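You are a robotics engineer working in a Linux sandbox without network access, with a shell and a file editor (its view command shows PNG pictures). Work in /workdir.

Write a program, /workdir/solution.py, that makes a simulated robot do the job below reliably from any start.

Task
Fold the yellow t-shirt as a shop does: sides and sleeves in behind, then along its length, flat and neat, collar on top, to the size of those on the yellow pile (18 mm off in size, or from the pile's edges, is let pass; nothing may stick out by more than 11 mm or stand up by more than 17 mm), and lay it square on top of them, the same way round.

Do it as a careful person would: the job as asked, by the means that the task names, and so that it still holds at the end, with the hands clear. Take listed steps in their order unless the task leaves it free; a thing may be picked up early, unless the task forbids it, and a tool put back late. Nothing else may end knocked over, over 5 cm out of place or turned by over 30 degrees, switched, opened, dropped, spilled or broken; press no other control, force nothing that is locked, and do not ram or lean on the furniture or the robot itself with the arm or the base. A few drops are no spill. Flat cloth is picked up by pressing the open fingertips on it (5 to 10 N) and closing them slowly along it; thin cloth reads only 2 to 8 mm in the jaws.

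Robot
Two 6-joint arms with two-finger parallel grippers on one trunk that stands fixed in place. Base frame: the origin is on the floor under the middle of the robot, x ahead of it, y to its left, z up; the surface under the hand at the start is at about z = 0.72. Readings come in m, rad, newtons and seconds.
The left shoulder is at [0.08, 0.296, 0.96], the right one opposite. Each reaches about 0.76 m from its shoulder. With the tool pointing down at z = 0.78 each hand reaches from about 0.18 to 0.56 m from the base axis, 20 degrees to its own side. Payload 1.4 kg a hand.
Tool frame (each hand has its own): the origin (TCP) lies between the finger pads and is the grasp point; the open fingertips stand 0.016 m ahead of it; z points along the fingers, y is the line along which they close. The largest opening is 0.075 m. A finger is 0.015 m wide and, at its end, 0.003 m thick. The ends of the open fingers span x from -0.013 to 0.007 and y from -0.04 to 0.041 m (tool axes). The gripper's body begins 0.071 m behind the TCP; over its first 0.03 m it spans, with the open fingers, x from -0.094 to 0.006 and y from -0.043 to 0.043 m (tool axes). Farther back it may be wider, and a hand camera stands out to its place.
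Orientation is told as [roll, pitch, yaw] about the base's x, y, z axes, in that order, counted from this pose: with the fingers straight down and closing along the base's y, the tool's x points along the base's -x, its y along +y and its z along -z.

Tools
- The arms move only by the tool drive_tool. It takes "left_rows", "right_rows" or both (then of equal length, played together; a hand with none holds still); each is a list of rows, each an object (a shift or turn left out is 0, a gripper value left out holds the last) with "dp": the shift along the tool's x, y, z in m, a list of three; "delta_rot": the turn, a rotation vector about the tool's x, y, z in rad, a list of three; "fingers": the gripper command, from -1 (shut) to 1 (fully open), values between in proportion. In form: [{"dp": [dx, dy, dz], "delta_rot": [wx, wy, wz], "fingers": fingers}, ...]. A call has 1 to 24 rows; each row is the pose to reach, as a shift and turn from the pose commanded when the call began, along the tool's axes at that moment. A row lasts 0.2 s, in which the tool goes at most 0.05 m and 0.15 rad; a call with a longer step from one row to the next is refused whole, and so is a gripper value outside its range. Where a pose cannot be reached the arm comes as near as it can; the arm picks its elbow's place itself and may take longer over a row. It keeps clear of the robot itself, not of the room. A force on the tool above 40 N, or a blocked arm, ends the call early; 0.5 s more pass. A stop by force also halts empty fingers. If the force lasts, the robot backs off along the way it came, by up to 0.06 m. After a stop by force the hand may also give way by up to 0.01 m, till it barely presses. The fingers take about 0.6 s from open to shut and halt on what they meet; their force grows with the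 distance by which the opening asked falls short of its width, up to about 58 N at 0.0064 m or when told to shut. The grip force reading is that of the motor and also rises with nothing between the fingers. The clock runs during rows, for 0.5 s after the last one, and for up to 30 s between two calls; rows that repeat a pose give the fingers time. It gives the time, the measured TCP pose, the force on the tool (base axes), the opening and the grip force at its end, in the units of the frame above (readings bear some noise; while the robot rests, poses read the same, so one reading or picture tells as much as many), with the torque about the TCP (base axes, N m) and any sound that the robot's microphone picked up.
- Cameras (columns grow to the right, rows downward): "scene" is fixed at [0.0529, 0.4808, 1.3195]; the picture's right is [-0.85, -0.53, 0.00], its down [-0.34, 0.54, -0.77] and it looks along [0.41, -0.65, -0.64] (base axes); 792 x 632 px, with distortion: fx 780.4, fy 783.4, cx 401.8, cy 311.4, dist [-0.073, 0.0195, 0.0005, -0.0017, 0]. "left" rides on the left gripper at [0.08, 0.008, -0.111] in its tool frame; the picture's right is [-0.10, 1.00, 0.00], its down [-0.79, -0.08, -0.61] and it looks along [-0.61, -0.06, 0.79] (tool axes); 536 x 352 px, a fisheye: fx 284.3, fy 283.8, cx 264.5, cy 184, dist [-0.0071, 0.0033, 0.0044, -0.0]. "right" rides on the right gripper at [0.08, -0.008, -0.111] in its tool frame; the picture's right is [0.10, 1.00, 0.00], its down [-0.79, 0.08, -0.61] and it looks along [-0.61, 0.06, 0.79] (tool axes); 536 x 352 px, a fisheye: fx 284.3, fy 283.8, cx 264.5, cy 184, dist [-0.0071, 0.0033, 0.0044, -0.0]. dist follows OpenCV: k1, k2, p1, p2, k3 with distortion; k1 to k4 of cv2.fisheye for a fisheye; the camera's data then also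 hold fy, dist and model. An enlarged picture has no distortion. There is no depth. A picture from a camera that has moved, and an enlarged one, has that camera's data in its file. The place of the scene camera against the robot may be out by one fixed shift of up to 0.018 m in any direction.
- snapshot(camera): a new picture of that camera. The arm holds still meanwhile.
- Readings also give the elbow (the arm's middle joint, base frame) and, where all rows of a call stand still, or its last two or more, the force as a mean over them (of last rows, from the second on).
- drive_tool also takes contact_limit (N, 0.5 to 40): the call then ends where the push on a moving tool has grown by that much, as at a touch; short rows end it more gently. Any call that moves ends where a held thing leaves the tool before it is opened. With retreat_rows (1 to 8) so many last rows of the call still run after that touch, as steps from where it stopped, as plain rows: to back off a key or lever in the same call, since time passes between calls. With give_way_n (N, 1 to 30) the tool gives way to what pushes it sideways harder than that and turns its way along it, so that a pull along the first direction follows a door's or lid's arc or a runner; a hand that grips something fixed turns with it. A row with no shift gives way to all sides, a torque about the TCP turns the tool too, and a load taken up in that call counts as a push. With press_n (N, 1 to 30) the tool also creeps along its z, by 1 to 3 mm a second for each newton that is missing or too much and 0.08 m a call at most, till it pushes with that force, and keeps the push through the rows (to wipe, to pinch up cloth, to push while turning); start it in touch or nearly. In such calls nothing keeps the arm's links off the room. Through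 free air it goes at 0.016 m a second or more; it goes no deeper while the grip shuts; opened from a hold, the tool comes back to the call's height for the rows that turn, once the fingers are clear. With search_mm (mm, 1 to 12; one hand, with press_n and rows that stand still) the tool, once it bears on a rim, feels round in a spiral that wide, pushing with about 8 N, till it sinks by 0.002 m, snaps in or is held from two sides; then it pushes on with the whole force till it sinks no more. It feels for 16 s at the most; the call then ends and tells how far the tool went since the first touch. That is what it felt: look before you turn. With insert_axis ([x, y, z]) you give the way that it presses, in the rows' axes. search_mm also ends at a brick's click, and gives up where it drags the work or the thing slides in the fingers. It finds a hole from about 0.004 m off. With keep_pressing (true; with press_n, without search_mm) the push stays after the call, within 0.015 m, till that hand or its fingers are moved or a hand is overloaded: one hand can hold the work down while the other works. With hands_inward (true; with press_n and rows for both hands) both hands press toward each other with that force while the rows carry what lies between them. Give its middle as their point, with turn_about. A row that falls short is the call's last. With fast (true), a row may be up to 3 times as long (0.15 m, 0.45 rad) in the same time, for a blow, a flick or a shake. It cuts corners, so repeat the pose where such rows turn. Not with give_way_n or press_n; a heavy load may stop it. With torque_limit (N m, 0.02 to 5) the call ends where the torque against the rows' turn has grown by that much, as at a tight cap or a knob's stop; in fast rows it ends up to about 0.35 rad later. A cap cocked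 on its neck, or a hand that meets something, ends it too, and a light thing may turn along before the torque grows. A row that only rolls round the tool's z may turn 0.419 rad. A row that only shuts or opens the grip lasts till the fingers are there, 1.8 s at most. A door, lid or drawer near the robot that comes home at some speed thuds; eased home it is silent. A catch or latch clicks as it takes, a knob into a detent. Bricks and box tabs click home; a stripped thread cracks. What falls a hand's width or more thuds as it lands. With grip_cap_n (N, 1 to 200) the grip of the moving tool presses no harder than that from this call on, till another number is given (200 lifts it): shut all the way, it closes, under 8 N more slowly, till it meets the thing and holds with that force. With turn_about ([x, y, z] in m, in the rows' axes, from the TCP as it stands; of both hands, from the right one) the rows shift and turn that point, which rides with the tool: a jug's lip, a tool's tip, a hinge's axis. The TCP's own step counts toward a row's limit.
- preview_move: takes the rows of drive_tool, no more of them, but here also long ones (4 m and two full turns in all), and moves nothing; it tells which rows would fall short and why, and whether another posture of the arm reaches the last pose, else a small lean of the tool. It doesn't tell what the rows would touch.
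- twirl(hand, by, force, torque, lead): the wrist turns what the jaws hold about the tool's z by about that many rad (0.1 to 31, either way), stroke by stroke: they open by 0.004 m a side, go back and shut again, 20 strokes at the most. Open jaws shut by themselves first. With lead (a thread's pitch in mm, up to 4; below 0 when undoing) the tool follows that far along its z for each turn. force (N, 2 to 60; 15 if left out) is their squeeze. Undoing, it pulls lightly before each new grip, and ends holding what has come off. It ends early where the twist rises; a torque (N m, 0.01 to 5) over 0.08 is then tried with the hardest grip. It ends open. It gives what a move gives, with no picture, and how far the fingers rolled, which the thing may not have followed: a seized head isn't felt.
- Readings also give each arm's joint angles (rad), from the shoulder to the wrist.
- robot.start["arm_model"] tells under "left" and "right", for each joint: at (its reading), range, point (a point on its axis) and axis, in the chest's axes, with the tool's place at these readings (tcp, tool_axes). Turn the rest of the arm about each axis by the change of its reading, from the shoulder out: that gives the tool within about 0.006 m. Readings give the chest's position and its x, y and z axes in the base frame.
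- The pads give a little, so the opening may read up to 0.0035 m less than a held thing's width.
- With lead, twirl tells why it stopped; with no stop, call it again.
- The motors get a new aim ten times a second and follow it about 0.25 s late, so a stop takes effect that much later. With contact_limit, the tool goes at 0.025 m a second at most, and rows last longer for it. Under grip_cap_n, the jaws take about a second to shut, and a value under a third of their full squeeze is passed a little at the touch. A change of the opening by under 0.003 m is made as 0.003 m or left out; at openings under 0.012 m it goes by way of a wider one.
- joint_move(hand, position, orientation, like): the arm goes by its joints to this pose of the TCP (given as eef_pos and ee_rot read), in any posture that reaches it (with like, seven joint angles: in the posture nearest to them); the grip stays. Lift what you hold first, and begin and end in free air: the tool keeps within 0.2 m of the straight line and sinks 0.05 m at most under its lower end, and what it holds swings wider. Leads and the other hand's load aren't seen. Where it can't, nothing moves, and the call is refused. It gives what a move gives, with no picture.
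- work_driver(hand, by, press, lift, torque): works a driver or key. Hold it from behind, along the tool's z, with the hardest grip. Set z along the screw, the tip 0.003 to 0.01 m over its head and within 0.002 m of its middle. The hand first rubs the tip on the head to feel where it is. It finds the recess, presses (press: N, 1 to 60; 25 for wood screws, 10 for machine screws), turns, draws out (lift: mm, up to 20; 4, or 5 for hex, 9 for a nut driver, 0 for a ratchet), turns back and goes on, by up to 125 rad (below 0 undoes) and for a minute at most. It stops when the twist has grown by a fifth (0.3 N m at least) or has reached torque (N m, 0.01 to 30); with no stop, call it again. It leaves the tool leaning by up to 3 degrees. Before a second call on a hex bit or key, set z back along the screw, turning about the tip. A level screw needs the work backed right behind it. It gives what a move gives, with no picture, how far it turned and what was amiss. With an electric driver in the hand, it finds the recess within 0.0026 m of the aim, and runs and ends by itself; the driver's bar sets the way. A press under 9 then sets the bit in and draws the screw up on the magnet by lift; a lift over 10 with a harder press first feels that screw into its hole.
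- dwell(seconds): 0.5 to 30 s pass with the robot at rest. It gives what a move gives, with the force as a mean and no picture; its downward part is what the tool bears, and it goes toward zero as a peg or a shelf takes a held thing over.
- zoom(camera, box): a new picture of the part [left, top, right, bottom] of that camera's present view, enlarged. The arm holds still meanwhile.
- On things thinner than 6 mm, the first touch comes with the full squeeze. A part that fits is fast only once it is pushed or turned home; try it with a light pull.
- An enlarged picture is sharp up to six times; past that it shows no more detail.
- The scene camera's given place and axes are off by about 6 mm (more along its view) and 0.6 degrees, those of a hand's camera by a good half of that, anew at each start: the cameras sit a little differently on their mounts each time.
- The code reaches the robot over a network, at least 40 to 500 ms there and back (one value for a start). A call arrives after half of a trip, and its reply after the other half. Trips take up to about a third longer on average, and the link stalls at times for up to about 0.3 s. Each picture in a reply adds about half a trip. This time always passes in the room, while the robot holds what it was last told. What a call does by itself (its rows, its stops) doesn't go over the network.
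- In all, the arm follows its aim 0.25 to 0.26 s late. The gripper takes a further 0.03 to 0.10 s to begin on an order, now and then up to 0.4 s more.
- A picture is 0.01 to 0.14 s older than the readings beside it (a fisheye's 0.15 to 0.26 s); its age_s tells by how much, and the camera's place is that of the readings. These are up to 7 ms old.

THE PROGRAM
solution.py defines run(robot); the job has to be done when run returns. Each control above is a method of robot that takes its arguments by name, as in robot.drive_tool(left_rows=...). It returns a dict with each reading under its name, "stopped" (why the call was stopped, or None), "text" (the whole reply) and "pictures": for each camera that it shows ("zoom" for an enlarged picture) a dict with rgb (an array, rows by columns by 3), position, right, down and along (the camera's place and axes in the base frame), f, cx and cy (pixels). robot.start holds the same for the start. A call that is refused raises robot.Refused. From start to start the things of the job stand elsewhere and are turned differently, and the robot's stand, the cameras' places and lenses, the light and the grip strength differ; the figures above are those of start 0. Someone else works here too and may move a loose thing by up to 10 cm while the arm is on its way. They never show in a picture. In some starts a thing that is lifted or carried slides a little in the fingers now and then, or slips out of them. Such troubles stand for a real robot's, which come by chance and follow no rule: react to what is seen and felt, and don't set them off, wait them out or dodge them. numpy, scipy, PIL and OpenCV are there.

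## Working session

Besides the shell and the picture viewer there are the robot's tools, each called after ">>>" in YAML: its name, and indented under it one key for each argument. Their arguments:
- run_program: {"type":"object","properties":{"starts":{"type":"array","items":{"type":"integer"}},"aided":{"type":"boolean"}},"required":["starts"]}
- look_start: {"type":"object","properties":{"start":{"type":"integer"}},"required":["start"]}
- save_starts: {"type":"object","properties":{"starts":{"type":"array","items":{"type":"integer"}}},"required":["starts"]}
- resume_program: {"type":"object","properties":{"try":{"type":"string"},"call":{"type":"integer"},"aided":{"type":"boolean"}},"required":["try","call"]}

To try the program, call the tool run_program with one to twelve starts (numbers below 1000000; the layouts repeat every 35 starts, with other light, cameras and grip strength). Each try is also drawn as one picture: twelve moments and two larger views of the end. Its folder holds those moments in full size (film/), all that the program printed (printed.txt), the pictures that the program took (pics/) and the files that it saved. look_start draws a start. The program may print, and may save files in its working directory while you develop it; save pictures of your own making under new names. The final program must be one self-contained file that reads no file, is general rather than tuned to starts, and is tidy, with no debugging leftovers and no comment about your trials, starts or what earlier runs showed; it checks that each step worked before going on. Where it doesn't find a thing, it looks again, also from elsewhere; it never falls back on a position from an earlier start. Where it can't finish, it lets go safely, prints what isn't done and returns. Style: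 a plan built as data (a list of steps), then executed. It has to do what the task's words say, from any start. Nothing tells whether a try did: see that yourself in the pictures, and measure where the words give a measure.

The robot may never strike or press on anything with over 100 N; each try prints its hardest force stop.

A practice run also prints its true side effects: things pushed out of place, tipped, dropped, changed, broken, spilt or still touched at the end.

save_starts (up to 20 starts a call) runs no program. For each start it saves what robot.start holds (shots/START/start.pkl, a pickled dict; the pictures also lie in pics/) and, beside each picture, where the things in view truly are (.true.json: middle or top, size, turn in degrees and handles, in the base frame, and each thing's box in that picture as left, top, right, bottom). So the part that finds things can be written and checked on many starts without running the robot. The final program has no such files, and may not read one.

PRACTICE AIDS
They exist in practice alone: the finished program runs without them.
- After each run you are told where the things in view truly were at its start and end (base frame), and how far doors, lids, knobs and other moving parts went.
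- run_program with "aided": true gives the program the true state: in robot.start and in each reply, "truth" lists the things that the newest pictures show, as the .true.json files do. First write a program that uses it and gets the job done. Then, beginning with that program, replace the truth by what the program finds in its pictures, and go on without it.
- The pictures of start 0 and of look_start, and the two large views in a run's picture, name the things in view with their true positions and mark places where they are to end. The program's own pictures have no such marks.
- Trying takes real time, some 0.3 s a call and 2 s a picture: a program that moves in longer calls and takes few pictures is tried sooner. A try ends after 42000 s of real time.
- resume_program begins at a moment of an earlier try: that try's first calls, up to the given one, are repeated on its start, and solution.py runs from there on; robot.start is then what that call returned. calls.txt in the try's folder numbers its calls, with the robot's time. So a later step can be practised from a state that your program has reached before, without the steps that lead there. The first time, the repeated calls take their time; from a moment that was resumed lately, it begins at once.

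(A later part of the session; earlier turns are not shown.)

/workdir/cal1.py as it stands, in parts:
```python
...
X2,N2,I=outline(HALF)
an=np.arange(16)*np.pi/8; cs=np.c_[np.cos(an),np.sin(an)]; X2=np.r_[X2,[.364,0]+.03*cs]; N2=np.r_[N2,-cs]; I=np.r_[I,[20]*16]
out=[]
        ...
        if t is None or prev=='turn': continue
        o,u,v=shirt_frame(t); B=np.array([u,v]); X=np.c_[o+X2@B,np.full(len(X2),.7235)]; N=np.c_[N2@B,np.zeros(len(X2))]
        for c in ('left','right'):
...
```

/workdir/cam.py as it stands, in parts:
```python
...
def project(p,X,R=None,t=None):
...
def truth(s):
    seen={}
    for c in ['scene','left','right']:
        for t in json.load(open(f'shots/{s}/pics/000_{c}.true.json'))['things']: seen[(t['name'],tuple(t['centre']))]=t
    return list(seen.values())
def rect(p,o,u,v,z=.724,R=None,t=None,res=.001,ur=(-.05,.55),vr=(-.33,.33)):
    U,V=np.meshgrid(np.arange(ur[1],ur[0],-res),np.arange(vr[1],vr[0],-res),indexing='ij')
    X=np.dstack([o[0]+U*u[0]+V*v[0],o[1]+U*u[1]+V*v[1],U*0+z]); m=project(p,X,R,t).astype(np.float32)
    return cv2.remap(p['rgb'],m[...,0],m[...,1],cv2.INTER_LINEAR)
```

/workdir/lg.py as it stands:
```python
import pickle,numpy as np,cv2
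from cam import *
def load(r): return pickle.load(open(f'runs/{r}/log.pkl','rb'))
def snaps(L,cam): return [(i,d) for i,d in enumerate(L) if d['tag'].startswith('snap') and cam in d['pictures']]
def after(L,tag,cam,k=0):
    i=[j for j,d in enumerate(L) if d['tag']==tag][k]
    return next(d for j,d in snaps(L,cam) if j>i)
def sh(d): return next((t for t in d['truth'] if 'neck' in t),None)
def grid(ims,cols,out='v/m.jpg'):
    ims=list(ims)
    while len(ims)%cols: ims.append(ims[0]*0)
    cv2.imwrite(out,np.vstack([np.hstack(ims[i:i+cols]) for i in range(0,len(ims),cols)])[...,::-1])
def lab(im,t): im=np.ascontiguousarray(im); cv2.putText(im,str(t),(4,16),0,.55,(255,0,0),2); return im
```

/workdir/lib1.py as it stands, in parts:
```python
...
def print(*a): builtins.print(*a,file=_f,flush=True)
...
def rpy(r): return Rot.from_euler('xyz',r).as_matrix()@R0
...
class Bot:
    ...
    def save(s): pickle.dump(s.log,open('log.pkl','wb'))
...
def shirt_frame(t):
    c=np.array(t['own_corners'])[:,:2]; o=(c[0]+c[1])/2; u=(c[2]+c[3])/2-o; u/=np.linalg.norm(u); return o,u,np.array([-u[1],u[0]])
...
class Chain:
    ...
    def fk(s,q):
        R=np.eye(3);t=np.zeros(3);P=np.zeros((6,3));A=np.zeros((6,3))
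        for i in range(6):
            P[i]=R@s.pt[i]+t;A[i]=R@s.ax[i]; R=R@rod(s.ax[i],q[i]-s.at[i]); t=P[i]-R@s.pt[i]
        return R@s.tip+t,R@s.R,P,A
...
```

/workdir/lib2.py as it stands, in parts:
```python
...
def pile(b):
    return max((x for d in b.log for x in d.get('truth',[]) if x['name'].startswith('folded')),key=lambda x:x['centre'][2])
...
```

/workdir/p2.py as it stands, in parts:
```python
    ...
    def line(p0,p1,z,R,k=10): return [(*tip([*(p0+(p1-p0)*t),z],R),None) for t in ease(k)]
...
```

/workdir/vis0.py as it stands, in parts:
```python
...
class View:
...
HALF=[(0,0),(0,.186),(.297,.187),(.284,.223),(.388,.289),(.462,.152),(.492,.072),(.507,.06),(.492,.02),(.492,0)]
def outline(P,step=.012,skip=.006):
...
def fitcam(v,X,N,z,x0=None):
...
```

View /workdir/v/m.png

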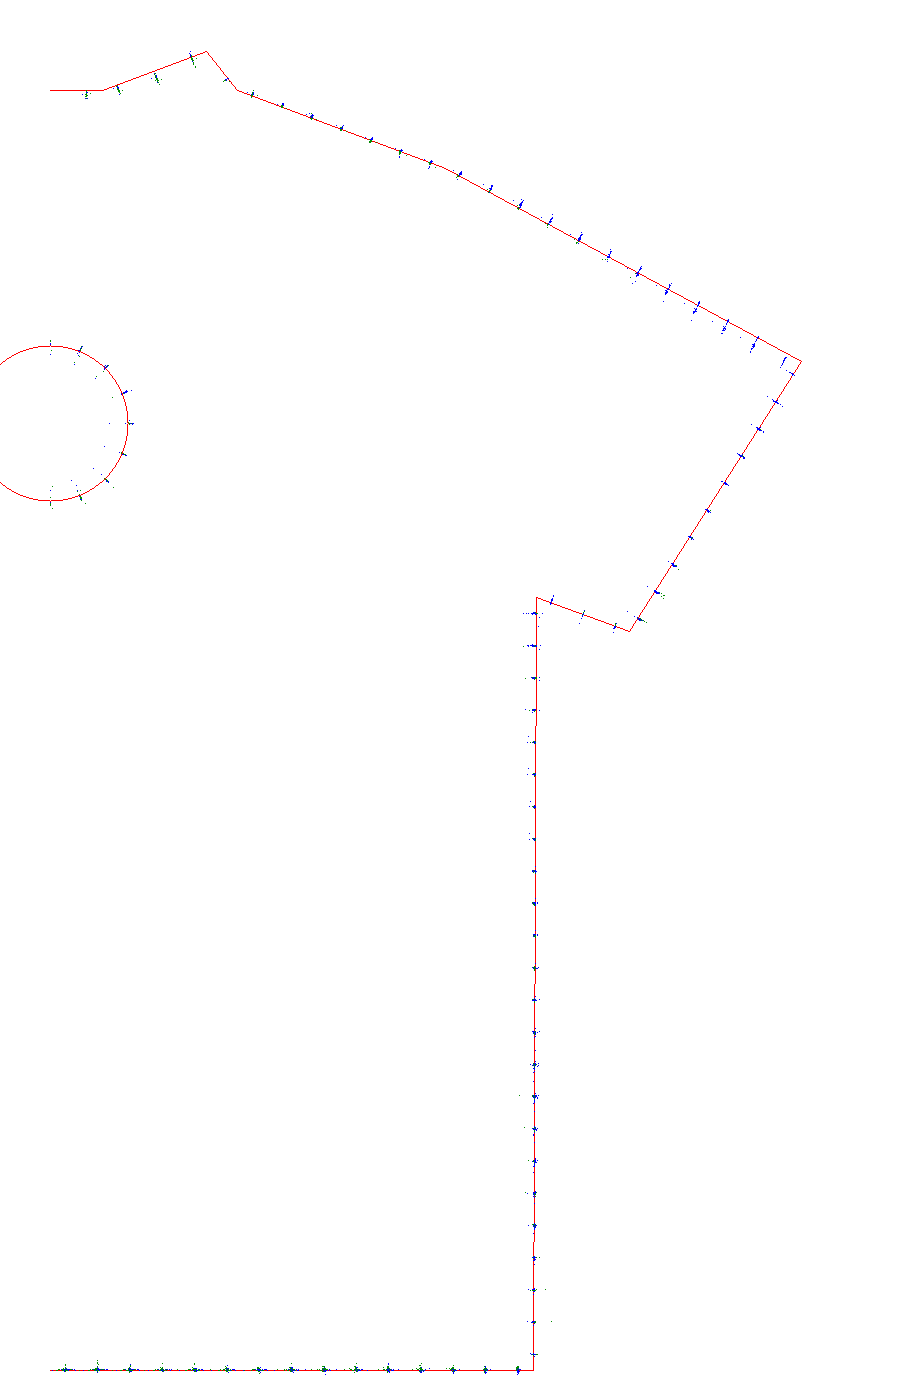

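```bash
cd /workdir && sed -i 's/^HALF=.*/HALF=[(0,0),(0,.186),(.298,.187),(.285,.224),(.387,.289),(.4635,.152),(.492,.072),(.506,.06),(.495,.038),(.4905,.015),(.4905,0)]/' vis0.py && sed -i 's/\[.364,0\]+.03\*cs/[.3636,0]+.0305*cs/; s/np.full(len(X2),.7235)/np.where(I==20,.726,.7235)/' cal1.py && python3 cal1.py >/dev/null && cat > cal3.py <<'EOF'
import pickle,numpy as np,os
os.chdir('tmp'); import sys; sys.path.insert(0,'..')
from lib1 import Chain,rpy,say as print
from scipy.optimize import minimize
O=[o for o in pickle.load(open('cal1.pkl','rb')) if o['ok'].sum()>=40 and abs(o['hem']-.365)<.0025 and o['tag']!='press']
np.set_printoptions(precision=2,suppress=True,linewidth=200)
G={}
for o in O:
    ch=Chain(o['model']); q=np.array(o['q'])[[0,1,3,4,5,6]]; p,R,P,A=ch.fk(q)
    o['J']=np.vstack([np.cross(A,o['t']-P).T,A.T]); o['Rt']=R; o['q6']=q; o['Jt']=np.cross(A,p-P).T
    W=np.diag(np.array([1/.03]*3+[1/.08]*3)**2); Hd=o['H']-W+np.eye(6)*1e-3; o['y']=np.linalg.solve(Hd,o['H']@o['x']); o['C']=np.linalg.inv(Hd)*2
    o['tau']=np.array([np.cross(p-R[:,2]*.1-P[i],[0,0,-1])@A[i] for i in range(6)])
    G.setdefault((o['run'],o['hand']),[]).append(o)
def build(g,th):
    so,sn,sm,sr,sp,sb,sbr=np.exp(th[:6]),np.exp(th[6:12]),*np.exp(th[12:17]); n=len(g)
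    B=np.vstack([np.hstack([o['J']*so,np.kron(np.eye(2),o['Rt'])*np.r_[[sm]*3,[sr]*3],np.r_[np.eye(3),np.zeros((3,3))]*sb]) for o in g]); K=B@B.T
    for i,o in enumerate(g): K[6*i:6*i+6,6*i:6*i+6]+=o['C']+(o['J']*sn**2)@o['J'].T+np.diag([sp**2]*3+[1e-6]*3)
    y=np.concatenate([o['y']-o['J']@(th[17:23]*.01+th[23:29]*.05*o['tau']) for o in g]); return K,y,B
def nll(th):
    t=0
    for g in G.values():
        K,y,_=build(g,th); L=np.linalg.cholesky(K); z=np.linalg.solve(L,y); t+=z@z/2+np.log(np.diag(L)).sum()
    return t+.02*(th[17:]**2).sum()+.05*((th[:17]-t0[:17])**2).sum()
t0=np.r_[np.log([.01,.01,.01,.02,.02,.02]),np.log([.004]*6),np.log([.003,.006,.001,.002,.002]),np.zeros(12)]
r=minimize(nll,t0,method='L-BFGS-B',options=dict(maxiter=40)); th=r.x; pickle.dump(th,open('th.pkl','wb'))
print(len(O),r.fun,'offset deg',np.degrees(np.exp(th[:6])),'play deg',np.degrees(np.exp(th[6:12])),'mount mm,deg',np.exp(th[12])*1e3,np.degrees(np.exp(th[13])),'pos noise',np.exp(th[14])*1e3,'base',np.exp(th[15])*1e3)
print('mean deg',np.degrees(th[17:23]*.01),'sag deg/m',np.degrees(th[23:29]*.05))
for k in list(G)[:3]+list(G)[-8:]:
    g=G[k]; K,y,B=build(g,th); a=np.linalg.solve(K,y); print(k,'off',np.degrees((B.T@a)[:6]*np.exp(th[:6])))
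    for i,o in enumerate(g): print('    ',o['tag'],np.degrees(np.exp(th[6:12])**2*(o['J'].T@a[6*i:6*i+6])),o['q6'])
EOF
time python3 cal3.py
```

```text
225 -4487.487184867691 offset deg [1.72 0.35 0.14 1.29 1.14 2.03] play deg [0.03 0.06 0.09 0.89 2.47 0.77] mount mm,deg 0.5842101656593384 1.2475106620062926 pos noise 13.868582499200867 base 2.0935122070624184
mean deg [-0.67 -0.63 -1.39  2.13  0.42 -0.76] sag deg/m [ 0.    2.84 -4.31 -1.2   0.55 -0.22]
('010_start0', 'left') off [-0.65  0.12  0.01  0.55 -0.23  1.61]
     None [ 0.    0.    0.    0.28 -0.37  0.05] [0.19 0.35 1.6  1.19 1.57 0.18]
     look [ 0.    0.    0.    0.12 -0.2   0.02] [0.39 0.05 1.74 1.35 1.57 0.21]
     look [-0.   -0.   -0.   -0.15 -0.52  0.16] [ 0.46  0.05  1.74  1.36  1.57 -0.15]
('010_start0', 'right') off [-0.7   0.04  0.    0.35  0.09  0.72]
     None [ 0.    0.    0.    0.19  0.17 -0.01] [0.58 0.35 1.6  1.19 1.57 0.58]
     look [-0.    0.    0.    0.06  0.24  0.19] [-0.02 -0.02  1.8   1.35  1.57  0.15]
     look [ 0.   -0.   -0.   -0.09  0.02 -0.07] [0.58 0.12 1.66 1.36 1.57 0.14]
('010_start1', 'left') off [-0.75  0.07  0.01  0.2  -0.52  0.3 ]
     None [ 0.    0.    0.    0.31 -0.53 -0.1 ] [0.43 0.47 1.43 1.24 1.57 0.43]
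     look [ 0.    0.    0.    0.29 -0.57 -0.18] [0.38 0.06 1.73 1.36 1.57 0.21]
     look [ 0.    0.    0.    0.03 -0.71 -0.11] [ 0.46  0.04  1.74  1.36  1.57 -0.15]
     look [-0.   -0.   -0.01 -0.69 -0.63 -0.06] [0.31 0.21 1.6  1.33 1.57 0.31]
     a [-0.    0.    0.    0.18  0.16  0.25] [0.12 1.04 0.82 1.27 1.57 0.91]
     b [-0.    0.    0.   -0.02 -0.14  0.24] [0.12 1.11 1.   1.03 1.57 0.92]
('013_start34', 'left') off [-0.65 -0.21 -0.02 -2.5   0.08  0.2 ]
     None [ 0.    0.    0.01  0.8   0.32 -0.78] [0.3  0.28 1.7  1.17 1.57 0.3 ]
     look [ 0.    0.    0.01  0.8   0.24 -0.59] [0.39 0.04 1.74 1.36 1.57 0.22]
     look [ 0.    0.    0.    0.17  0.77 -0.32] [ 0.45  0.05  1.74  1.36  1.57 -0.16]
     look [ 0.   -0.01 -0.01 -1.19  0.61 -0.35] [0.01 0.16 1.65 1.33 1.57 0.02]
     a [-0.   -0.01 -0.02 -1.64 -0.66  1.29] [-0.07  1.15  0.71  1.3   1.57  0.73]
     b [-0.    0.    0.   -0.11 -0.92  0.77] [-0.06  1.18  0.85  1.08  1.57  0.75]
('013_start34', 'right') off [ 0.78 -0.02 -0.01 -1.27  0.59  0.57]
     None [ 0.    0.    0.   -0.01  0.1  -0.32] [0.77 0.3  1.37 1.47 1.57 0.77]
     look [ 0.    0.    0.01  0.53 -0.91 -0.25] [-0.03 -0.04  1.82  1.35  1.57  0.15]
     look [ 0.   -0.   -0.   -0.1   0.15 -0.3 ] [0.58 0.14 1.63 1.37 1.57 0.14]
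     look [ 0.   -0.   -0.   -0.32  1.26  0.17] [0.83 0.3  1.48 1.36 1.58 0.3 ]
     a [-0.   -0.   -0.01 -0.69  2.17  0.79] [0.97 0.72 1.5  0.93 1.57 0.17]
('013_start4', 'left') off [-0.19 -0.11 -0.01  0.01  0.55  1.51]
     None [ 0.    0.    0.    0.43  0.36 -0.18] [0.47 0.15 1.6  1.39 1.57 0.47]
     look [ 0.    0.    0.    0.38  0.45 -0.17] [0.39 0.05 1.74 1.36 1.57 0.22]
     look [-0.    0.    0.    0.3   0.65  0.05] [ 0.45  0.04  1.74  1.36  1.57 -0.15]
     look [-0.   -0.   -0.01 -0.45  0.24  0.16] [0.12 0.17 1.64 1.33 1.58 0.13]
     a [ 0.   -0.   -0.   -0.31  0.64  0.12] [0.   1.07 0.86 1.21 1.58 0.79]
     b [-0.   -0.   -0.   -0.34  0.24  0.23] [-0.    1.13  0.97  1.04  1.57  0.79]
('013_start4', 'right') off [-0.28 -0.04  0.    0.94 -0.62 -1.16]
     None [-0.    0.    0.01  0.61 -0.58 -0.03] [0.72 0.2  1.47 1.48 1.57 0.72]
     look [-0.    0.    0.    0.11 -0.39  0.27] [-0.02 -0.04  1.82  1.36  1.58  0.14]
     look [-0.    0.    0.    0.13 -0.99 -0.02] [0.58 0.14 1.63 1.36 1.57 0.15]
     look [ 0.   -0.   -0.   -0.04 -0.06  0.06] [0.76 0.21 1.59 1.33 1.57 0.24]
     a [ 0.   -0.   -0.   -0.37 -0.88 -0.45] [0.95 0.6  1.71 0.83 1.57 0.16]
('013_start7', 'left') off [ 1.09  0.   -0.    0.09  0.67  0.14]
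     None [ 0.   -0.   -0.    0.01  0.81 -0.62] [0.31 0.28 1.69 1.17 1.57 0.31]
     look [ 0.   -0.   -0.   -0.06  1.01 -0.44] [0.39 0.05 1.73 1.36 1.57 0.22]
     look [-0.    0.    0.    0.25  0.33  0.11] [ 0.46  0.04  1.74  1.36  1.57 -0.16]
     look [ 0.   -0.   -0.01 -0.75 -0.65 -1.1 ] [-0.05  0.15  1.68  1.3   1.57 -0.04]
     a [-0.    0.    0.    0.25  0.69  1.07] [0.11 1.13 0.78 0.64 1.68 0.15]
     b [-0.    0.    0.    0.34  0.92  1.01] [0.11 1.14 0.78 0.64 1.68 0.15]
('013_start7', 'right') off [ 0.7  -0.09 -0.    0.46  0.33  1.44]
     None [ 0.   -0.    0.    0.08 -0.45 -0.32] [0.81 0.39 1.39 1.36 1.57 0.81]
     look [ 0.   -0.   -0.   -0.24 -0.3  -0.1 ] [-0.02 -0.03  1.82  1.35  1.58  0.15]
     look [ 0.   -0.    0.   -0.   -0.22 -0.39] [0.58 0.13 1.64 1.36 1.57 0.14]
     look [-0.    0.    0.01  0.78  1.35  0.78] [0.87 0.38 1.37 1.39 1.58 0.34]
     a [-0.   -0.   -0.   -0.41  1.17  0.24] [1.06 1.24 0.54 1.13 1.57 1.01]
('013_start8', 'left') off [ 0.74 -0.04 -0.01 -0.66  0.86 -0.27]
     None [ 0.   -0.   -0.   -0.01  1.02 -0.42] [0.39 0.4  1.53 1.21 1.58 0.39]
     look [ 0.   -0.   -0.   -0.07  0.75 -0.22] [0.39 0.05 1.74 1.35 1.57 0.22]
     look [ 0.    0.    0.01  0.48  0.67 -0.15] [ 0.45  0.04  1.74  1.36  1.57 -0.15]
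     look [ 0.   -0.   -0.01 -0.52  0.22 -0.45] [0.02 0.15 1.66 1.32 1.58 0.01]
     a [-0.   -0.   -0.   -0.32  0.74  0.64] [0.1  1.26 0.54 0.86 1.83 0.5 ]
     b [-0.    0.    0.    0.14  0.59  0.57] [0.1  1.35 0.56 0.78 1.85 0.51]
('013_start8', 'right') off [ 0.6  -0.07 -0.   -0.29  0.18  0.99]
     None [ 0.    0.    0.    0.32 -0.13 -0.36] [0.74 0.23 1.5  1.41 1.57 0.73]
     look [-0.    0.    0.    0.16 -0.12  0.09] [-0.03 -0.04  1.83  1.35  1.57  0.14]
     look [ 0.    0.    0.    0.17 -0.06 -0.33] [0.58 0.15 1.63 1.36 1.57 0.14]
     look [-0.   -0.   -0.01 -0.5   0.95  0.23] [0.82 0.29 1.49 1.36 1.57 0.28]
     a [-0.   -0.   -0.   -0.28  0.19  0.5 ] [0.94 1.1  0.81 1.23 1.58 0.47]
real	0m32.817s
user	0m36.486s
sys	0m0.096s
```

```bash
cd /workdir && cat > cal4.py <<'EOF'
import pickle,numpy as np,os
os.chdir('tmp'); import sys; sys.path.insert(0,'..')
from lib1 import Chain,rpy,say as print
O=[o for o in pickle.load(open('cal1.pkl','rb')) if o['ok'].sum()>=40 and abs(o['hem']-.365)<.0025]
np.set_printoptions(precision=1,suppress=True,linewidth=200,sign='+',floatmode='fixed')
last=None
for o in sorted(O,key=lambda o:(o['run'],o['hand'])):
    R=rpy(o['rot']); tp=np.array(o['pos'])+R[:,2]*.016; e=o['x'][:3]+np.cross(o['x'][3:],tp-o['t']); sd=np.sqrt(np.diag(np.linalg.inv(o['H'])))
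    if o['run'][:3]!='013' or sd[:3].max()>.003: continue
    k=(o['run'][9:],o['hand'][0])
    if k!=last: print(k); last=k
    print('   ',str(o['tag'])[:5].ljust(5),o['ok'].sum(),np.round(e*1e3).astype(int),np.degrees(o['x'][3:]),round(np.median(np.abs(o['e']))*1e3,1))
EOF
python3 cal4.py | paste - - - | expand -t 8 | cut -c1-200
```

```text
('0', 'l')          None  108 [+8 +2 +3] [+0.0 +2.1 +2.7] 0.4       look  129 [+3 +2 +5] [+0.5 +1.6 +2.7] 0.2
    look  107 [+1 +4 +5] [+0.6 +1.5 +2.8] 0.2       press 44 [+6 +0 -3] [-0.5 +2.8 +2.8] 0.7        look  115 [-1 +6 +0] [-0.4 +0.6 +2.9] 0.2
    a     52 [+6 +5 -8] [-0.2 +2.7 +3.6] 0.4        b     45 [+10  +5  -4] [-0.5 +1.7 +3.4] 0.4 ('0', 'r')
    None  105 [+6 -8 +8] [-1.3 +0.5 -1.6] 0.3       look  108 [ +3 -11  +7] [-0.9 +0.0 -1.6] 0.2        ('1', 'l')
    None  90 [+3 +5 +6] [-0.5 +1.5 +1.0] 0.4        look  131 [+2 +5 +9] [-0.6 +1.2 +0.8] 0.2       look  101 [+2 +7 +8] [-0.6 +1.2 +1.0] 0.2
    press 45 [+5 +5 -1] [-1.1 +2.1 +0.9] 0.7        look  113 [ -4 +10  +3] [-1.0 +0.0 +1.2] 0.2            a     52 [+5 +7 -1] [-0.4 +0.9 +1.9] 0.3
    b     47 [+6 +9 -1] [-0.8 +1.0 +2.0] 0.4    ('1', 'r')          None  121 [ +5  -2 +12] [+0.6 -1.1 -1.1] 0.3
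    look  98 [ +8  -6 +12] [+0.3 -0.9 -1.1] 0.4     look  112 [ +2  -1 +11] [+0.8 -1.1 -1.0] 0.2        ('13', 'l')
    None  100 [ -3  +9 +11] [+2.2 +1.1 +0.3] 0.3            look  122 [ -1  +8 +13] [+1.8 +1.6 +0.7] 0.2            look  88 [ -3 +18 +11] [+1.3 +0.9 +0.7] 0.2
    press 45 [-5 +8 +3] [+1.3 +2.2 +0.6] 0.9        look  125 [ -2 +17 +14] [+2.1 +1.6 +0.6] 0.6            a     53 [+0 +8 -5] [+1.4 +2.6 +0.1] 0.4
    b     47 [+3 +7 +0] [+1.2 +1.9 +0.2] 0.4    ('13', 'r')         None  106 [+5 -9 +7] [-0.9 -1.2 -1.3] 0.3
    look  118 [ +2  -7 +10] [-1.2 -1.4 -1.1] 0.4            look  104 [ +1  -2 +10] [-0.0 -2.0 -1.3] 0.2        ('16', 'l')
    None  118 [ +3  +7 +13] [+2.7 +2.6 -6.7] 0.3            look  101 [ +4 +10 +14] [+3.1 +1.6 -6.8] 0.1            look  122 [ +7 +10 +15] [+3.3 +1.6 -6.6] 0.2
    press 42 [+0 +1 +5] [+2.1 +4.0 -6.5] 0.6    ('16', 'r')         None  98 [+1 +5 +4] [+2.3 -2.7 -0.7] 0.3
    look  64 [+3 -8 +5] [+0.4 -3.6 -0.6] 0.2        look  105 [-3 +2 +3] [+2.6 -3.1 -0.6] 0.2   ('19', 'l')
    None  106 [ +5  +6 +15] [-1.2 +1.1 +0.8] 0.4            look  109 [ +3  +6 +14] [-1.4 +0.7 +1.2] 0.4            look  98 [ +4  +9 +12] [-2.0 +0.6 +1.0] 0.3
    press 44 [+6 +5 +8] [-1.7 +1.7 +1.1] 0.7        look  113 [ +9 +14 +13] [-1.8 +0.5 +1.5] 0.6            a     52 [ +9  +9 +10] [-0.9 +0.3 +0.1] 0.4
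    b     46 [+10 +11  +8] [-1.0 +0.4 +0.6] 0.4     press 40 [+11 +11  +8] [-1.0 +0.2 +0.9] 0.5 ('19', 'r')
    None  108 [ +6  -5 +10] [-0.6 -0.6 +1.3] 0.3            look  87 [+7 -7 +8] [-0.9 -0.3 +1.3] 0.3        look  102 [ +3  -4 +11] [-0.6 -1.1 +1.4] 0.3
    look  98 [ -6  +1 +10] [-0.6 -2.4 +0.8] 0.2     a     57 [-2 -1 +7] [-0.5 -1.9 +1.9] 0.9    ('26', 'l')
    None  113 [+7 +3 +8] [-1.8 +4.3 +0.4] 0.3       look  123 [ +4  +4 +10] [-0.0 +4.5 +0.4] 0.1            look  129 [+5 +7 +8] [-0.0 +4.6 +0.5] 0.3
    press 46 [-1 +2 +0] [-2.5 +5.2 +0.2] 0.6        look  77 [+10 +11 +23] [-2.0 +3.7 +0.3] 1.3     a     52 [ -6 +35 -27] [-3.8 +6.6 +4.5] 1.1
    b     41 [+13 +30  -3] [-3.4 +4.2 +5.0] 0.5 ('26', 'r')         None  106 [+13 -16  +9] [-3.5 +3.1 +1.2] 0.3
    look  105 [ +9 -17  +7] [-2.6 +2.3 +1.3] 0.3        ('3', 'l')          None  114 [+0 -5 +6] [-1.1 -3.4 -1.8] 0.2
    look  115 [+4 -2 +9] [-0.1 -3.4 -1.4] 0.3       look  83 [+4 +1 +7] [-0.4 -3.6 -1.0] 0.1        look  113 [-22 +14 -18] [+3.1 +2.5 -1.9] 0.2
    a     43 [ +9  -3 +10] [+0.4 -2.8 -1.2] 0.3 ('3', 'r')          None  119 [ +2  -9 +11] [-2.6 +1.8 -0.6] 0.3
    look  122 [ +1  -7 +12] [-2.4 +2.1 -0.5] 0.3            look  119 [ +2 -10 +12] [-3.4 +0.1 -0.5] 0.2            look  100 [ -1 -12 +11] [-3.0 +0.5 -1.0] 0.2
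    a     81 [+3 -9 +5] [-3.5 -1.4 -0.3] 0.2    ('30', 'l')         None  134 [ +0  +1 +12] [+1.2 -1.3 -0.5] 0.3
    look  122 [ +2  +6 +13] [+1.5 -0.8 -0.4] 0.3            look  95 [ +1  +8 +12] [+1.1 -1.3 -0.4] 0.2     press 43 [+3 +1 +4] [+1.5 +0.4 +0.1] 0.5
('30', 'r')         None  99 [ -6  -3 +13] [+0.7 -0.6 +2.5] 0.3     look  129 [ -6  -4 +15] [+0.6 -0.7 +2.5] 0.4
    look  111 [ -7  -7 +15] [+0.9 -0.6 +2.7] 0.2        ('34', 'l')         None  109 [+12  -1  +7] [-1.2 -3.4 -0.0] 0.4
    look  113 [+10  -2  +8] [-1.7 -3.3 +0.2] 0.3            look  118 [+10  -4  +8] [-2.0 -3.3 +0.5] 0.3            press 41 [+11  +4  +2] [-0.8 -3.0 +0.2] 0.5
    look  97 [+4 +8 +5] [-0.3 -5.5 +0.4] 0.5        a     52 [+23 +15 +18] [+0.7 -6.3 +2.1] 0.5     b     43 [+11 +18  +1] [-0.2 -4.2 +1.8] 0.4
('34', 'r')         None  109 [+9 -1 +8] [-0.4 -2.6 +0.5] 0.4       look  109 [+9 -3 +5] [-0.2 -2.9 +0.5] 0.3
    a     55 [ +3 +10  -2] [-0.1 -4.8 -0.7] 0.2 ('4', 'l')          None  110 [ +5  +7 +18] [+1.4 -0.8 +1.9] 0.4
    look  116 [ +3  +8 +18] [+1.4 -0.8 +1.9] 0.3            look  112 [ +4 +11 +17] [+1.2 -1.0 +2.2] 0.2            press 48 [ +5  +5 +11] [+1.2 +0.6 +2.0] 0.7
    look  121 [ -2 +16 +13] [+1.2 -1.3 +2.3] 0.7            a     54 [ +6  +5 +11] [+2.2 -0.4 +2.3] 0.3     b     48 [+6 +7 +9] [+1.8 -0.3 +2.4] 0.4
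    press 43 [+6 +7 +9] [+1.9 -0.4 +2.5] 0.3    ('4', 'r')          None  126 [ +0  -9 +17] [-0.3 +1.8 +1.2] 0.2
    look  105 [ +0 -13 +13] [+0.5 +1.6 +1.2] 0.2        ('7', 'l')          None  93 [ +1  +4 +12] [+2.9 +0.3 -1.7] 0.3
    look  115 [ +2  +9 +13] [+2.7 -0.4 -0.9] 0.2            press 42 [+3 -2 +5] [+2.5 +1.8 -0.6] 0.8        look  105 [-2 +8 +4] [+1.5 -0.1 -2.2] 0.3
    a     49 [+9 +2 +1] [+2.2 +1.4 +1.8] 0.4        b     50 [+9 +1 +0] [+2.4 +1.5 +1.9] 0.4    ('7', 'r')
    None  110 [ -5  -6 +13] [-0.6 -0.2 -0.9] 0.2            look  82 [-12  +0 +24] [-2.6 -0.9 -2.1] 0.2 ('8', 'l')
    None  94 [+9 +2 +9] [+3.2 -0.9 -1.9] 0.3        look  115 [ +8  +2 +12] [+3.0 -1.4 -1.6] 0.3            press 40 [+10  -2  +4] [+3.4 +1.2 -0.5] 0.4
    look  99 [ +5 +11  +7] [+2.8 -0.9 -1.9] 0.2     a     43 [+15  +7  +6] [+2.9 +0.3 +1.0] 0.3     b     40 [+13  +5  +6] [+2.8 +1.0 +1.0] 0.2
('8', 'r')          None  120 [ -1  -2 +10] [-0.5 -1.1 -0.2] 0.2            look  95 [-1 -5 +8] [-0.1 -1.2 -0.2] 0.2
```

```bash
cd /workdir && python3 -c "
from lg import *
ims=[]
for s in (1,4,13,30):
    L=load(f'013_start{s}')
    for d in (after(L,'look','right',0),after(L,'pile','right',0),after(L,'press','right',3),after(L,'lay4','right')):
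        ims+=[lab(d['pictures']['right']['rgb'],f'{s}')]
    ims[-1]=np.hstack([ims[-1],after(L,'lay4','left')['pictures']['left']['rgb']]); ims[-4:]=[np.hstack([ims[-3],ims[-1]])]
grid(ims,1)
"
```

```text
(no output)
```

View /workdir/v/m.jpg

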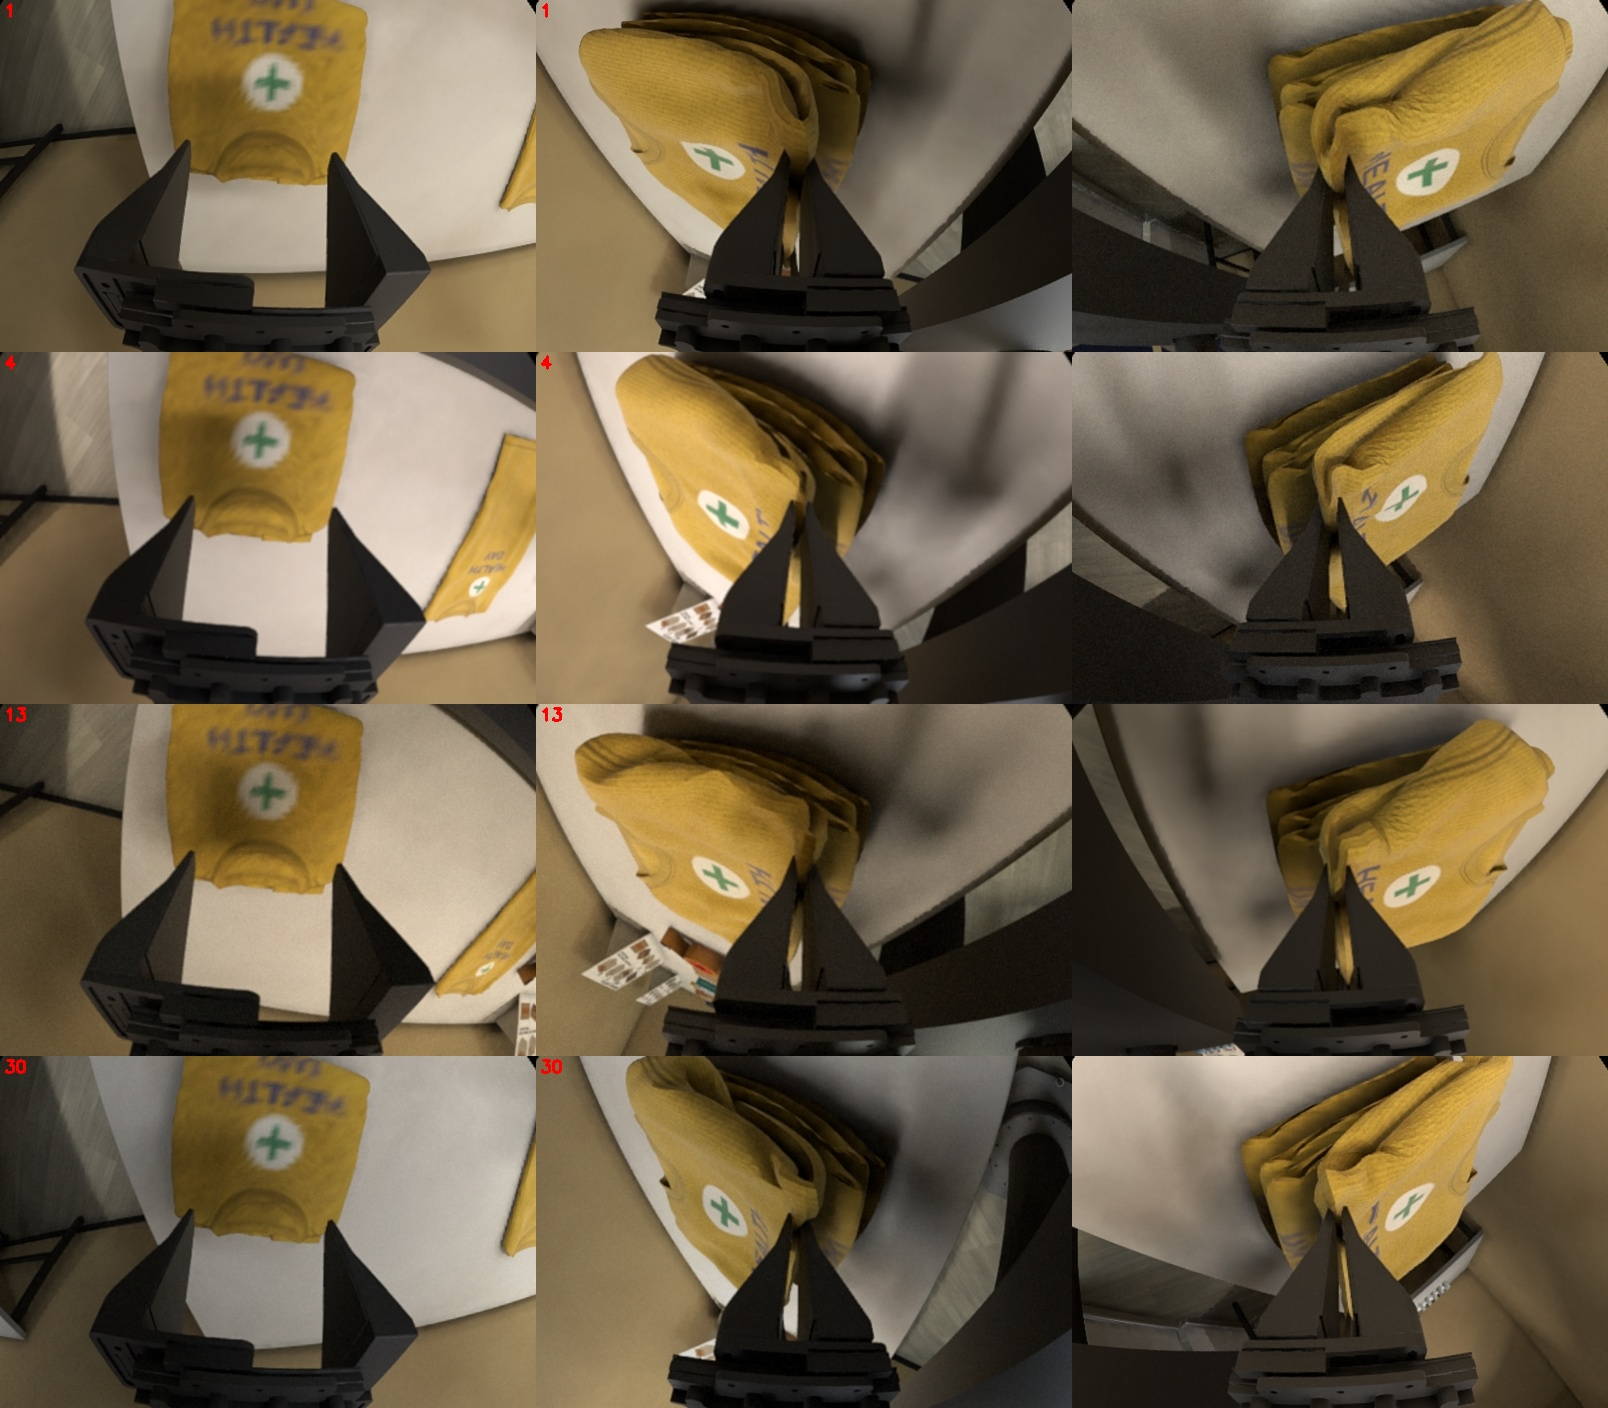

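```bash
cd /workdir && for s in 4 26; do grep " t=" runs/013_start$s/log.txt | awk '{split($2,a,"=");split($3,b,"="); printf "%s:%.1f/%d ", $1,a[2]-t,b[2]-r; t=a[2]; r=b[2]} END{print "\n"}'; done; python3 -c "
from lg import *
ims=[]
for s in (1,4,13):
    L=load(f'013_start{s}')
    ims+=[lab(after(L,t,c)['pictures'][c]['rgb'],f'{s} {t} {c}') for t,c in (('carry','right'),('carry','left'),('b3','right'))]
L=load('010_start0'); L2=load('010_start30')
ims+=[lab(after(l,'lay1',c)['pictures'][c]['rgb'],f'lay1 {c}') for l,c in ((L,'right'),(L,'left'),(L2,'right'))]
grid(ims,3)
"
```

```text
look:1.6/5 look:1.9/10 down:2.6/14 down:1.4/5 press:1.6/56 turn:3.9/430 up:1.3/102 look:2.0/7 a:2.5/12 b:1.5/6 c:1.3/21 press:1.6/76 close:3.3/206 lift:4.9/295 lay1:3.2/152 lay2:3.0/146 lay3:1.3/76 open:2.1/88 strip:3.3/11 down:2.5/11 down:1.4/12 press:1.6/56 turn:4.9/255 up:1.4/53 strip2:2.3/5 pile:2.2/10 pile:2.0/8 press:1.8/10 drag:3.8/42 up:1.1/12 pile:1.3/7 a3:3.2/13 b3:2.0/9 c3:1.1/17 press:1.6/71 close:7.9/372 lift3:3.3/194 carry:3.2/140 lay4:4.1/252 lay5:1.5/112 open3:6.7/382 end:4.1/51 end:1.4/5 back:3.6/19 back:2.1/50 push:4.8/242 up:0.9/45 up:1.4/37 end:2.8/32 

look:2.0/5 look:3.1/15 down:4.5/24 down:1.7/6 press:1.9/95 turn:5.2/534 up:2.6/172 look:2.4/8 a:4.5/18 b:2.7/10 c:2.7/29 press:1.9/77 close:8.8/527 lift:6.4/282 lay1:4.0/132 lay2:3.4/140 lay3:2.5/114 open:3.4/124 strip:3.6/12 down:4.2/18 down:1.7/17 press:1.9/63 turn:5.9/195 up:2.8/158 strip2:2.6/9 pile:4.1/17 pile:2.7/10 press:2.1/13 drag:3.8/44 up:2.0/22 pile:1.7/8 a3:4.1/15 b3:3.5/16 c3:2.5/24 press:1.9/80 close:4.1/208 lift3:4.6/285 carry:5.1/261 lay4:5.9/351 lay5:3.3/162 open3:3.4/93 end:5.7/21 end:2.0/6 back:5.2/20 back:2.7/44 push:4.9/174 up:1.8/93 up:1.7/56 end:3.2/42 
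```

View /workdir/v/m.jpg

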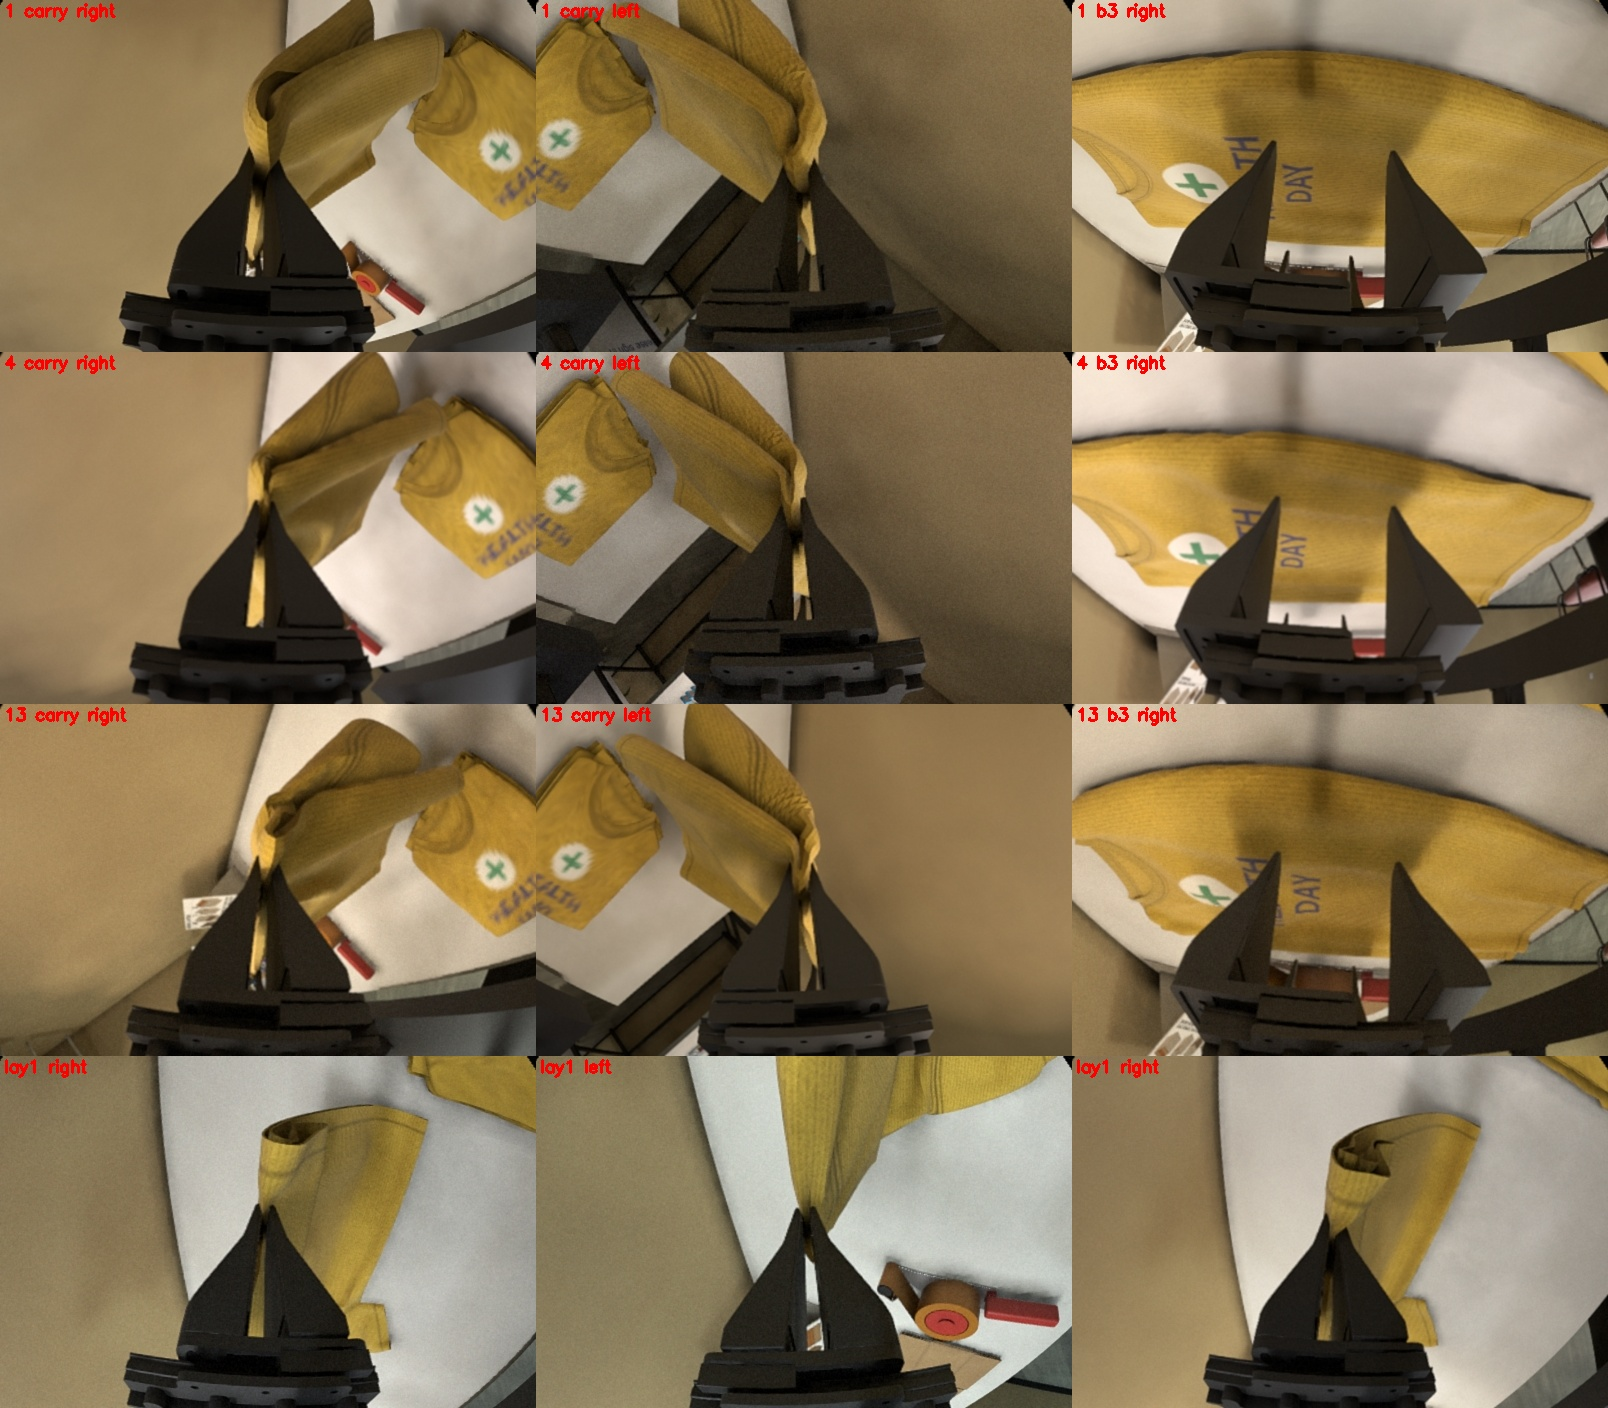

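```bash
cd /workdir && cat > cal5.py <<'EOF'
import pickle,numpy as np,cv2
from vis0 import *; from cam import *
O=[o for o in pickle.load(open('tmp/cal1.pkl','rb')) if o['ok'].sum()>=40 and abs(o['hem']-.365)<.0015 and np.sqrt(np.diag(np.linalg.inv(o['H'])))[:3].max()<.003]
h=np.array([o['t'][2]-.7235 for o in O]); z=np.array([o['x'][2] for o in O])
for lo,hi in ((0,.16),(.16,.19),(.19,.26),(.26,.35),(.35,.5)): k=(h>lo)&(h<hi); print(lo,k.sum(),h[k].mean().round(3),np.median(z[k]).round(4),z[k].std().round(4))
X2,N2,I=outline(HALF); r=[]; tips=[]
for s in list(range(35))+[40,75,110,145,180,215,250,285,320,355,390]:
    st=pickle.load(open(f'shots/{s}/start.pkl','rb')); t=[x for x in truth(s) if 'neck' in x][0]; o,u,v=shirt_frame(t); B=np.array([u,v])
    X=np.c_[o+X2@B,np.full(len(X2),.7235)]; N=np.c_[N2@B,np.zeros(len(X2))]; V=View(st['pictures']['scene']); f=fitcam(V,X,N,0)
    if f and f['ok'].sum()>70: c=np.r_[o+u*.25,.7235]; r.append(np.linalg.norm(V.t+f['x'][:3]-c)/np.linalg.norm(V.t-c))
    for c in ('left','right'):
        p=st['pictures'][c]; V=View(p); dark=(V.n.max(2)<.36)&(V.n[...,1]-V.n[...,2]<.1); n,lb=cv2.connectedComponents(dark[110:230].astype(np.uint8)); row=[]
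        for x0,x1 in ((150,240),(300,380)):
            k=np.bincount(lb[-25:,x0:x1].ravel())[1:].argmax()+1; ys,xs=np.nonzero(lb[:,x0:x1]==k); y=ys.min(); row+=[xs[ys<=y+2].mean()+x0,y+110]
        from scipy.spatial.transform import Rotation as Rot
        Rt=Rot.from_euler('xyz',st[c+'_ee_rot']).as_matrix()@np.diag([-1.,1,-1]); P=np.array(st[c+'_eef_pos'])+np.array([[.007,-.039,.016],[.007,.039,.016]])@Rt.T
        tips.append([c=='left',*(row-project(p,P).ravel())])
print('scene distance ratio',len(r),np.median(r),np.std(r)); T=np.array(tips,float)
for k in (0,1): t=T[T[:,0]==k,1:]; print(np.median(t,0).round(1),(1.48*np.median(np.abs(t-np.median(t,0)),0)).round(1))
EOF
python3 cal5.py
```

```text
0 32 0.129 0.0046 0.0044
0.16 2 0.174 -0.0072 0.0053
0.19 15 0.211 0.0023 0.0067
0.26 24 0.324 0.0085 0.0048
0.35 119 0.377 0.0105 0.0094
scene distance ratio 39 1.0079222447599723 0.01087331874211
[-0.9  3.2 -1.2  3.5] [2.8 4.4 4.5 3.8]
[-0.   3.3  0.7  2.7] [3.2 3.1 3.3 3.1]
```

```bash
cd /workdir && cat > pl1.py <<'EOF'
from lg import *; from vis0 import *; import glob
acc=[]; ims=[]
for r in sorted(glob.glob('runs/013_*')):
    L=load(r[5:])
    for i,d in enumerate(L):
        if not(d['tag'].startswith('snap') and 'right' in d['pictures'] and L[i-1]['tag']=='pile'): continue
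        P=max((x for x in d['truth'] if x['name'].startswith('folded')),key=lambda x:x['centre'][2]); a=np.radians(P['yaw']+90); u=np.array([np.cos(a),np.sin(a)]); v=np.array([-u[1],u[0]])
        V=View(d['pictures']['right']); p=dict(V.p,rgb=V.n); im=rect(p,np.array(P['centre'][:2]),u,v,z=.779,ur=(-.17,.17),vr=(-.17,.17)); valid=rect(dict(V.p,rgb=((V.n.max(2)>.36)).astype(np.float32)),np.array(P['centre'][:2]),u,v,z=.779,ur=(-.17,.17),vr=(-.17,.17))
        acc.append((im,valid))
f=lambda im:np.clip((im[...,1]-im[...,2])/np.maximum(im[...,1],.05)/.55,0,1).astype(np.float32)
ref=f(acc[3][0]); Ws=[]
for im,va in acc:
    W=np.eye(3,dtype=np.float32)
    for s in (8,4,2): _,W=cv2.findTransformECC(cv2.GaussianBlur(ref,(0,0),s),cv2.GaussianBlur(f(im),(0,0),s),W,cv2.MOTION_HOMOGRAPHY,(3,60,1e-5),cv2.erode((va>.99).astype(np.uint8),np.ones((15,15))),1)
    Ws.append(W/W[2,2])
pts=np.float32([[60,60],[280,60],[280,280],[60,280]])[None]; mean=np.mean([cv2.perspectiveTransform(pts,W) for W in Ws],0); Hm=cv2.getPerspectiveTransform(mean.astype(np.float32),pts)
S=[np.where(cv2.warpPerspective(va,W@Hm,(340,340),flags=cv2.WARP_INVERSE_MAP|1)[...,None]>.99,cv2.warpPerspective(im,W@Hm,(340,340),flags=cv2.WARP_INVERSE_MAP|1),np.nan) for (im,va),W in zip(acc,Ws)]
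M=np.nan_to_num(np.nanmedian(S,0)); np.save('tmp/pile.npy',M); im=cv2.resize(np.clip(M*230,0,255).astype(np.uint8),None,fx=3,fy=3,interpolation=cv2.INTER_CUBIC)
cv2.rectangle(im,(int((170-107.5)*3),(170-122)*3),(int((170+107.5)*3),(170+122)*3),(255,0,0),1)
for k in range(20,340,50): cv2.line(im,(k*3,0),(k*3,12),(0,0,255)); cv2.line(im,(0,k*3),(12,k*3),(0,0,255))
cv2.imwrite('v/m.jpg',im[...,::-1]); print(len(acc))
EOF
python3 pl1.py 2>&1 | tail -3
```

```text
/workdir/pl1.py:18: RuntimeWarning: All-NaN slice encountered
  M=np.nan_to_num(np.nanmedian(S,0)); np.save('tmp/pile.npy',M); im=cv2.resize(np.clip(M*230,0,255).astype(np.uint8),None,fx=3,fy=3,interpolation=cv2.INTER_CUBIC)
21
```

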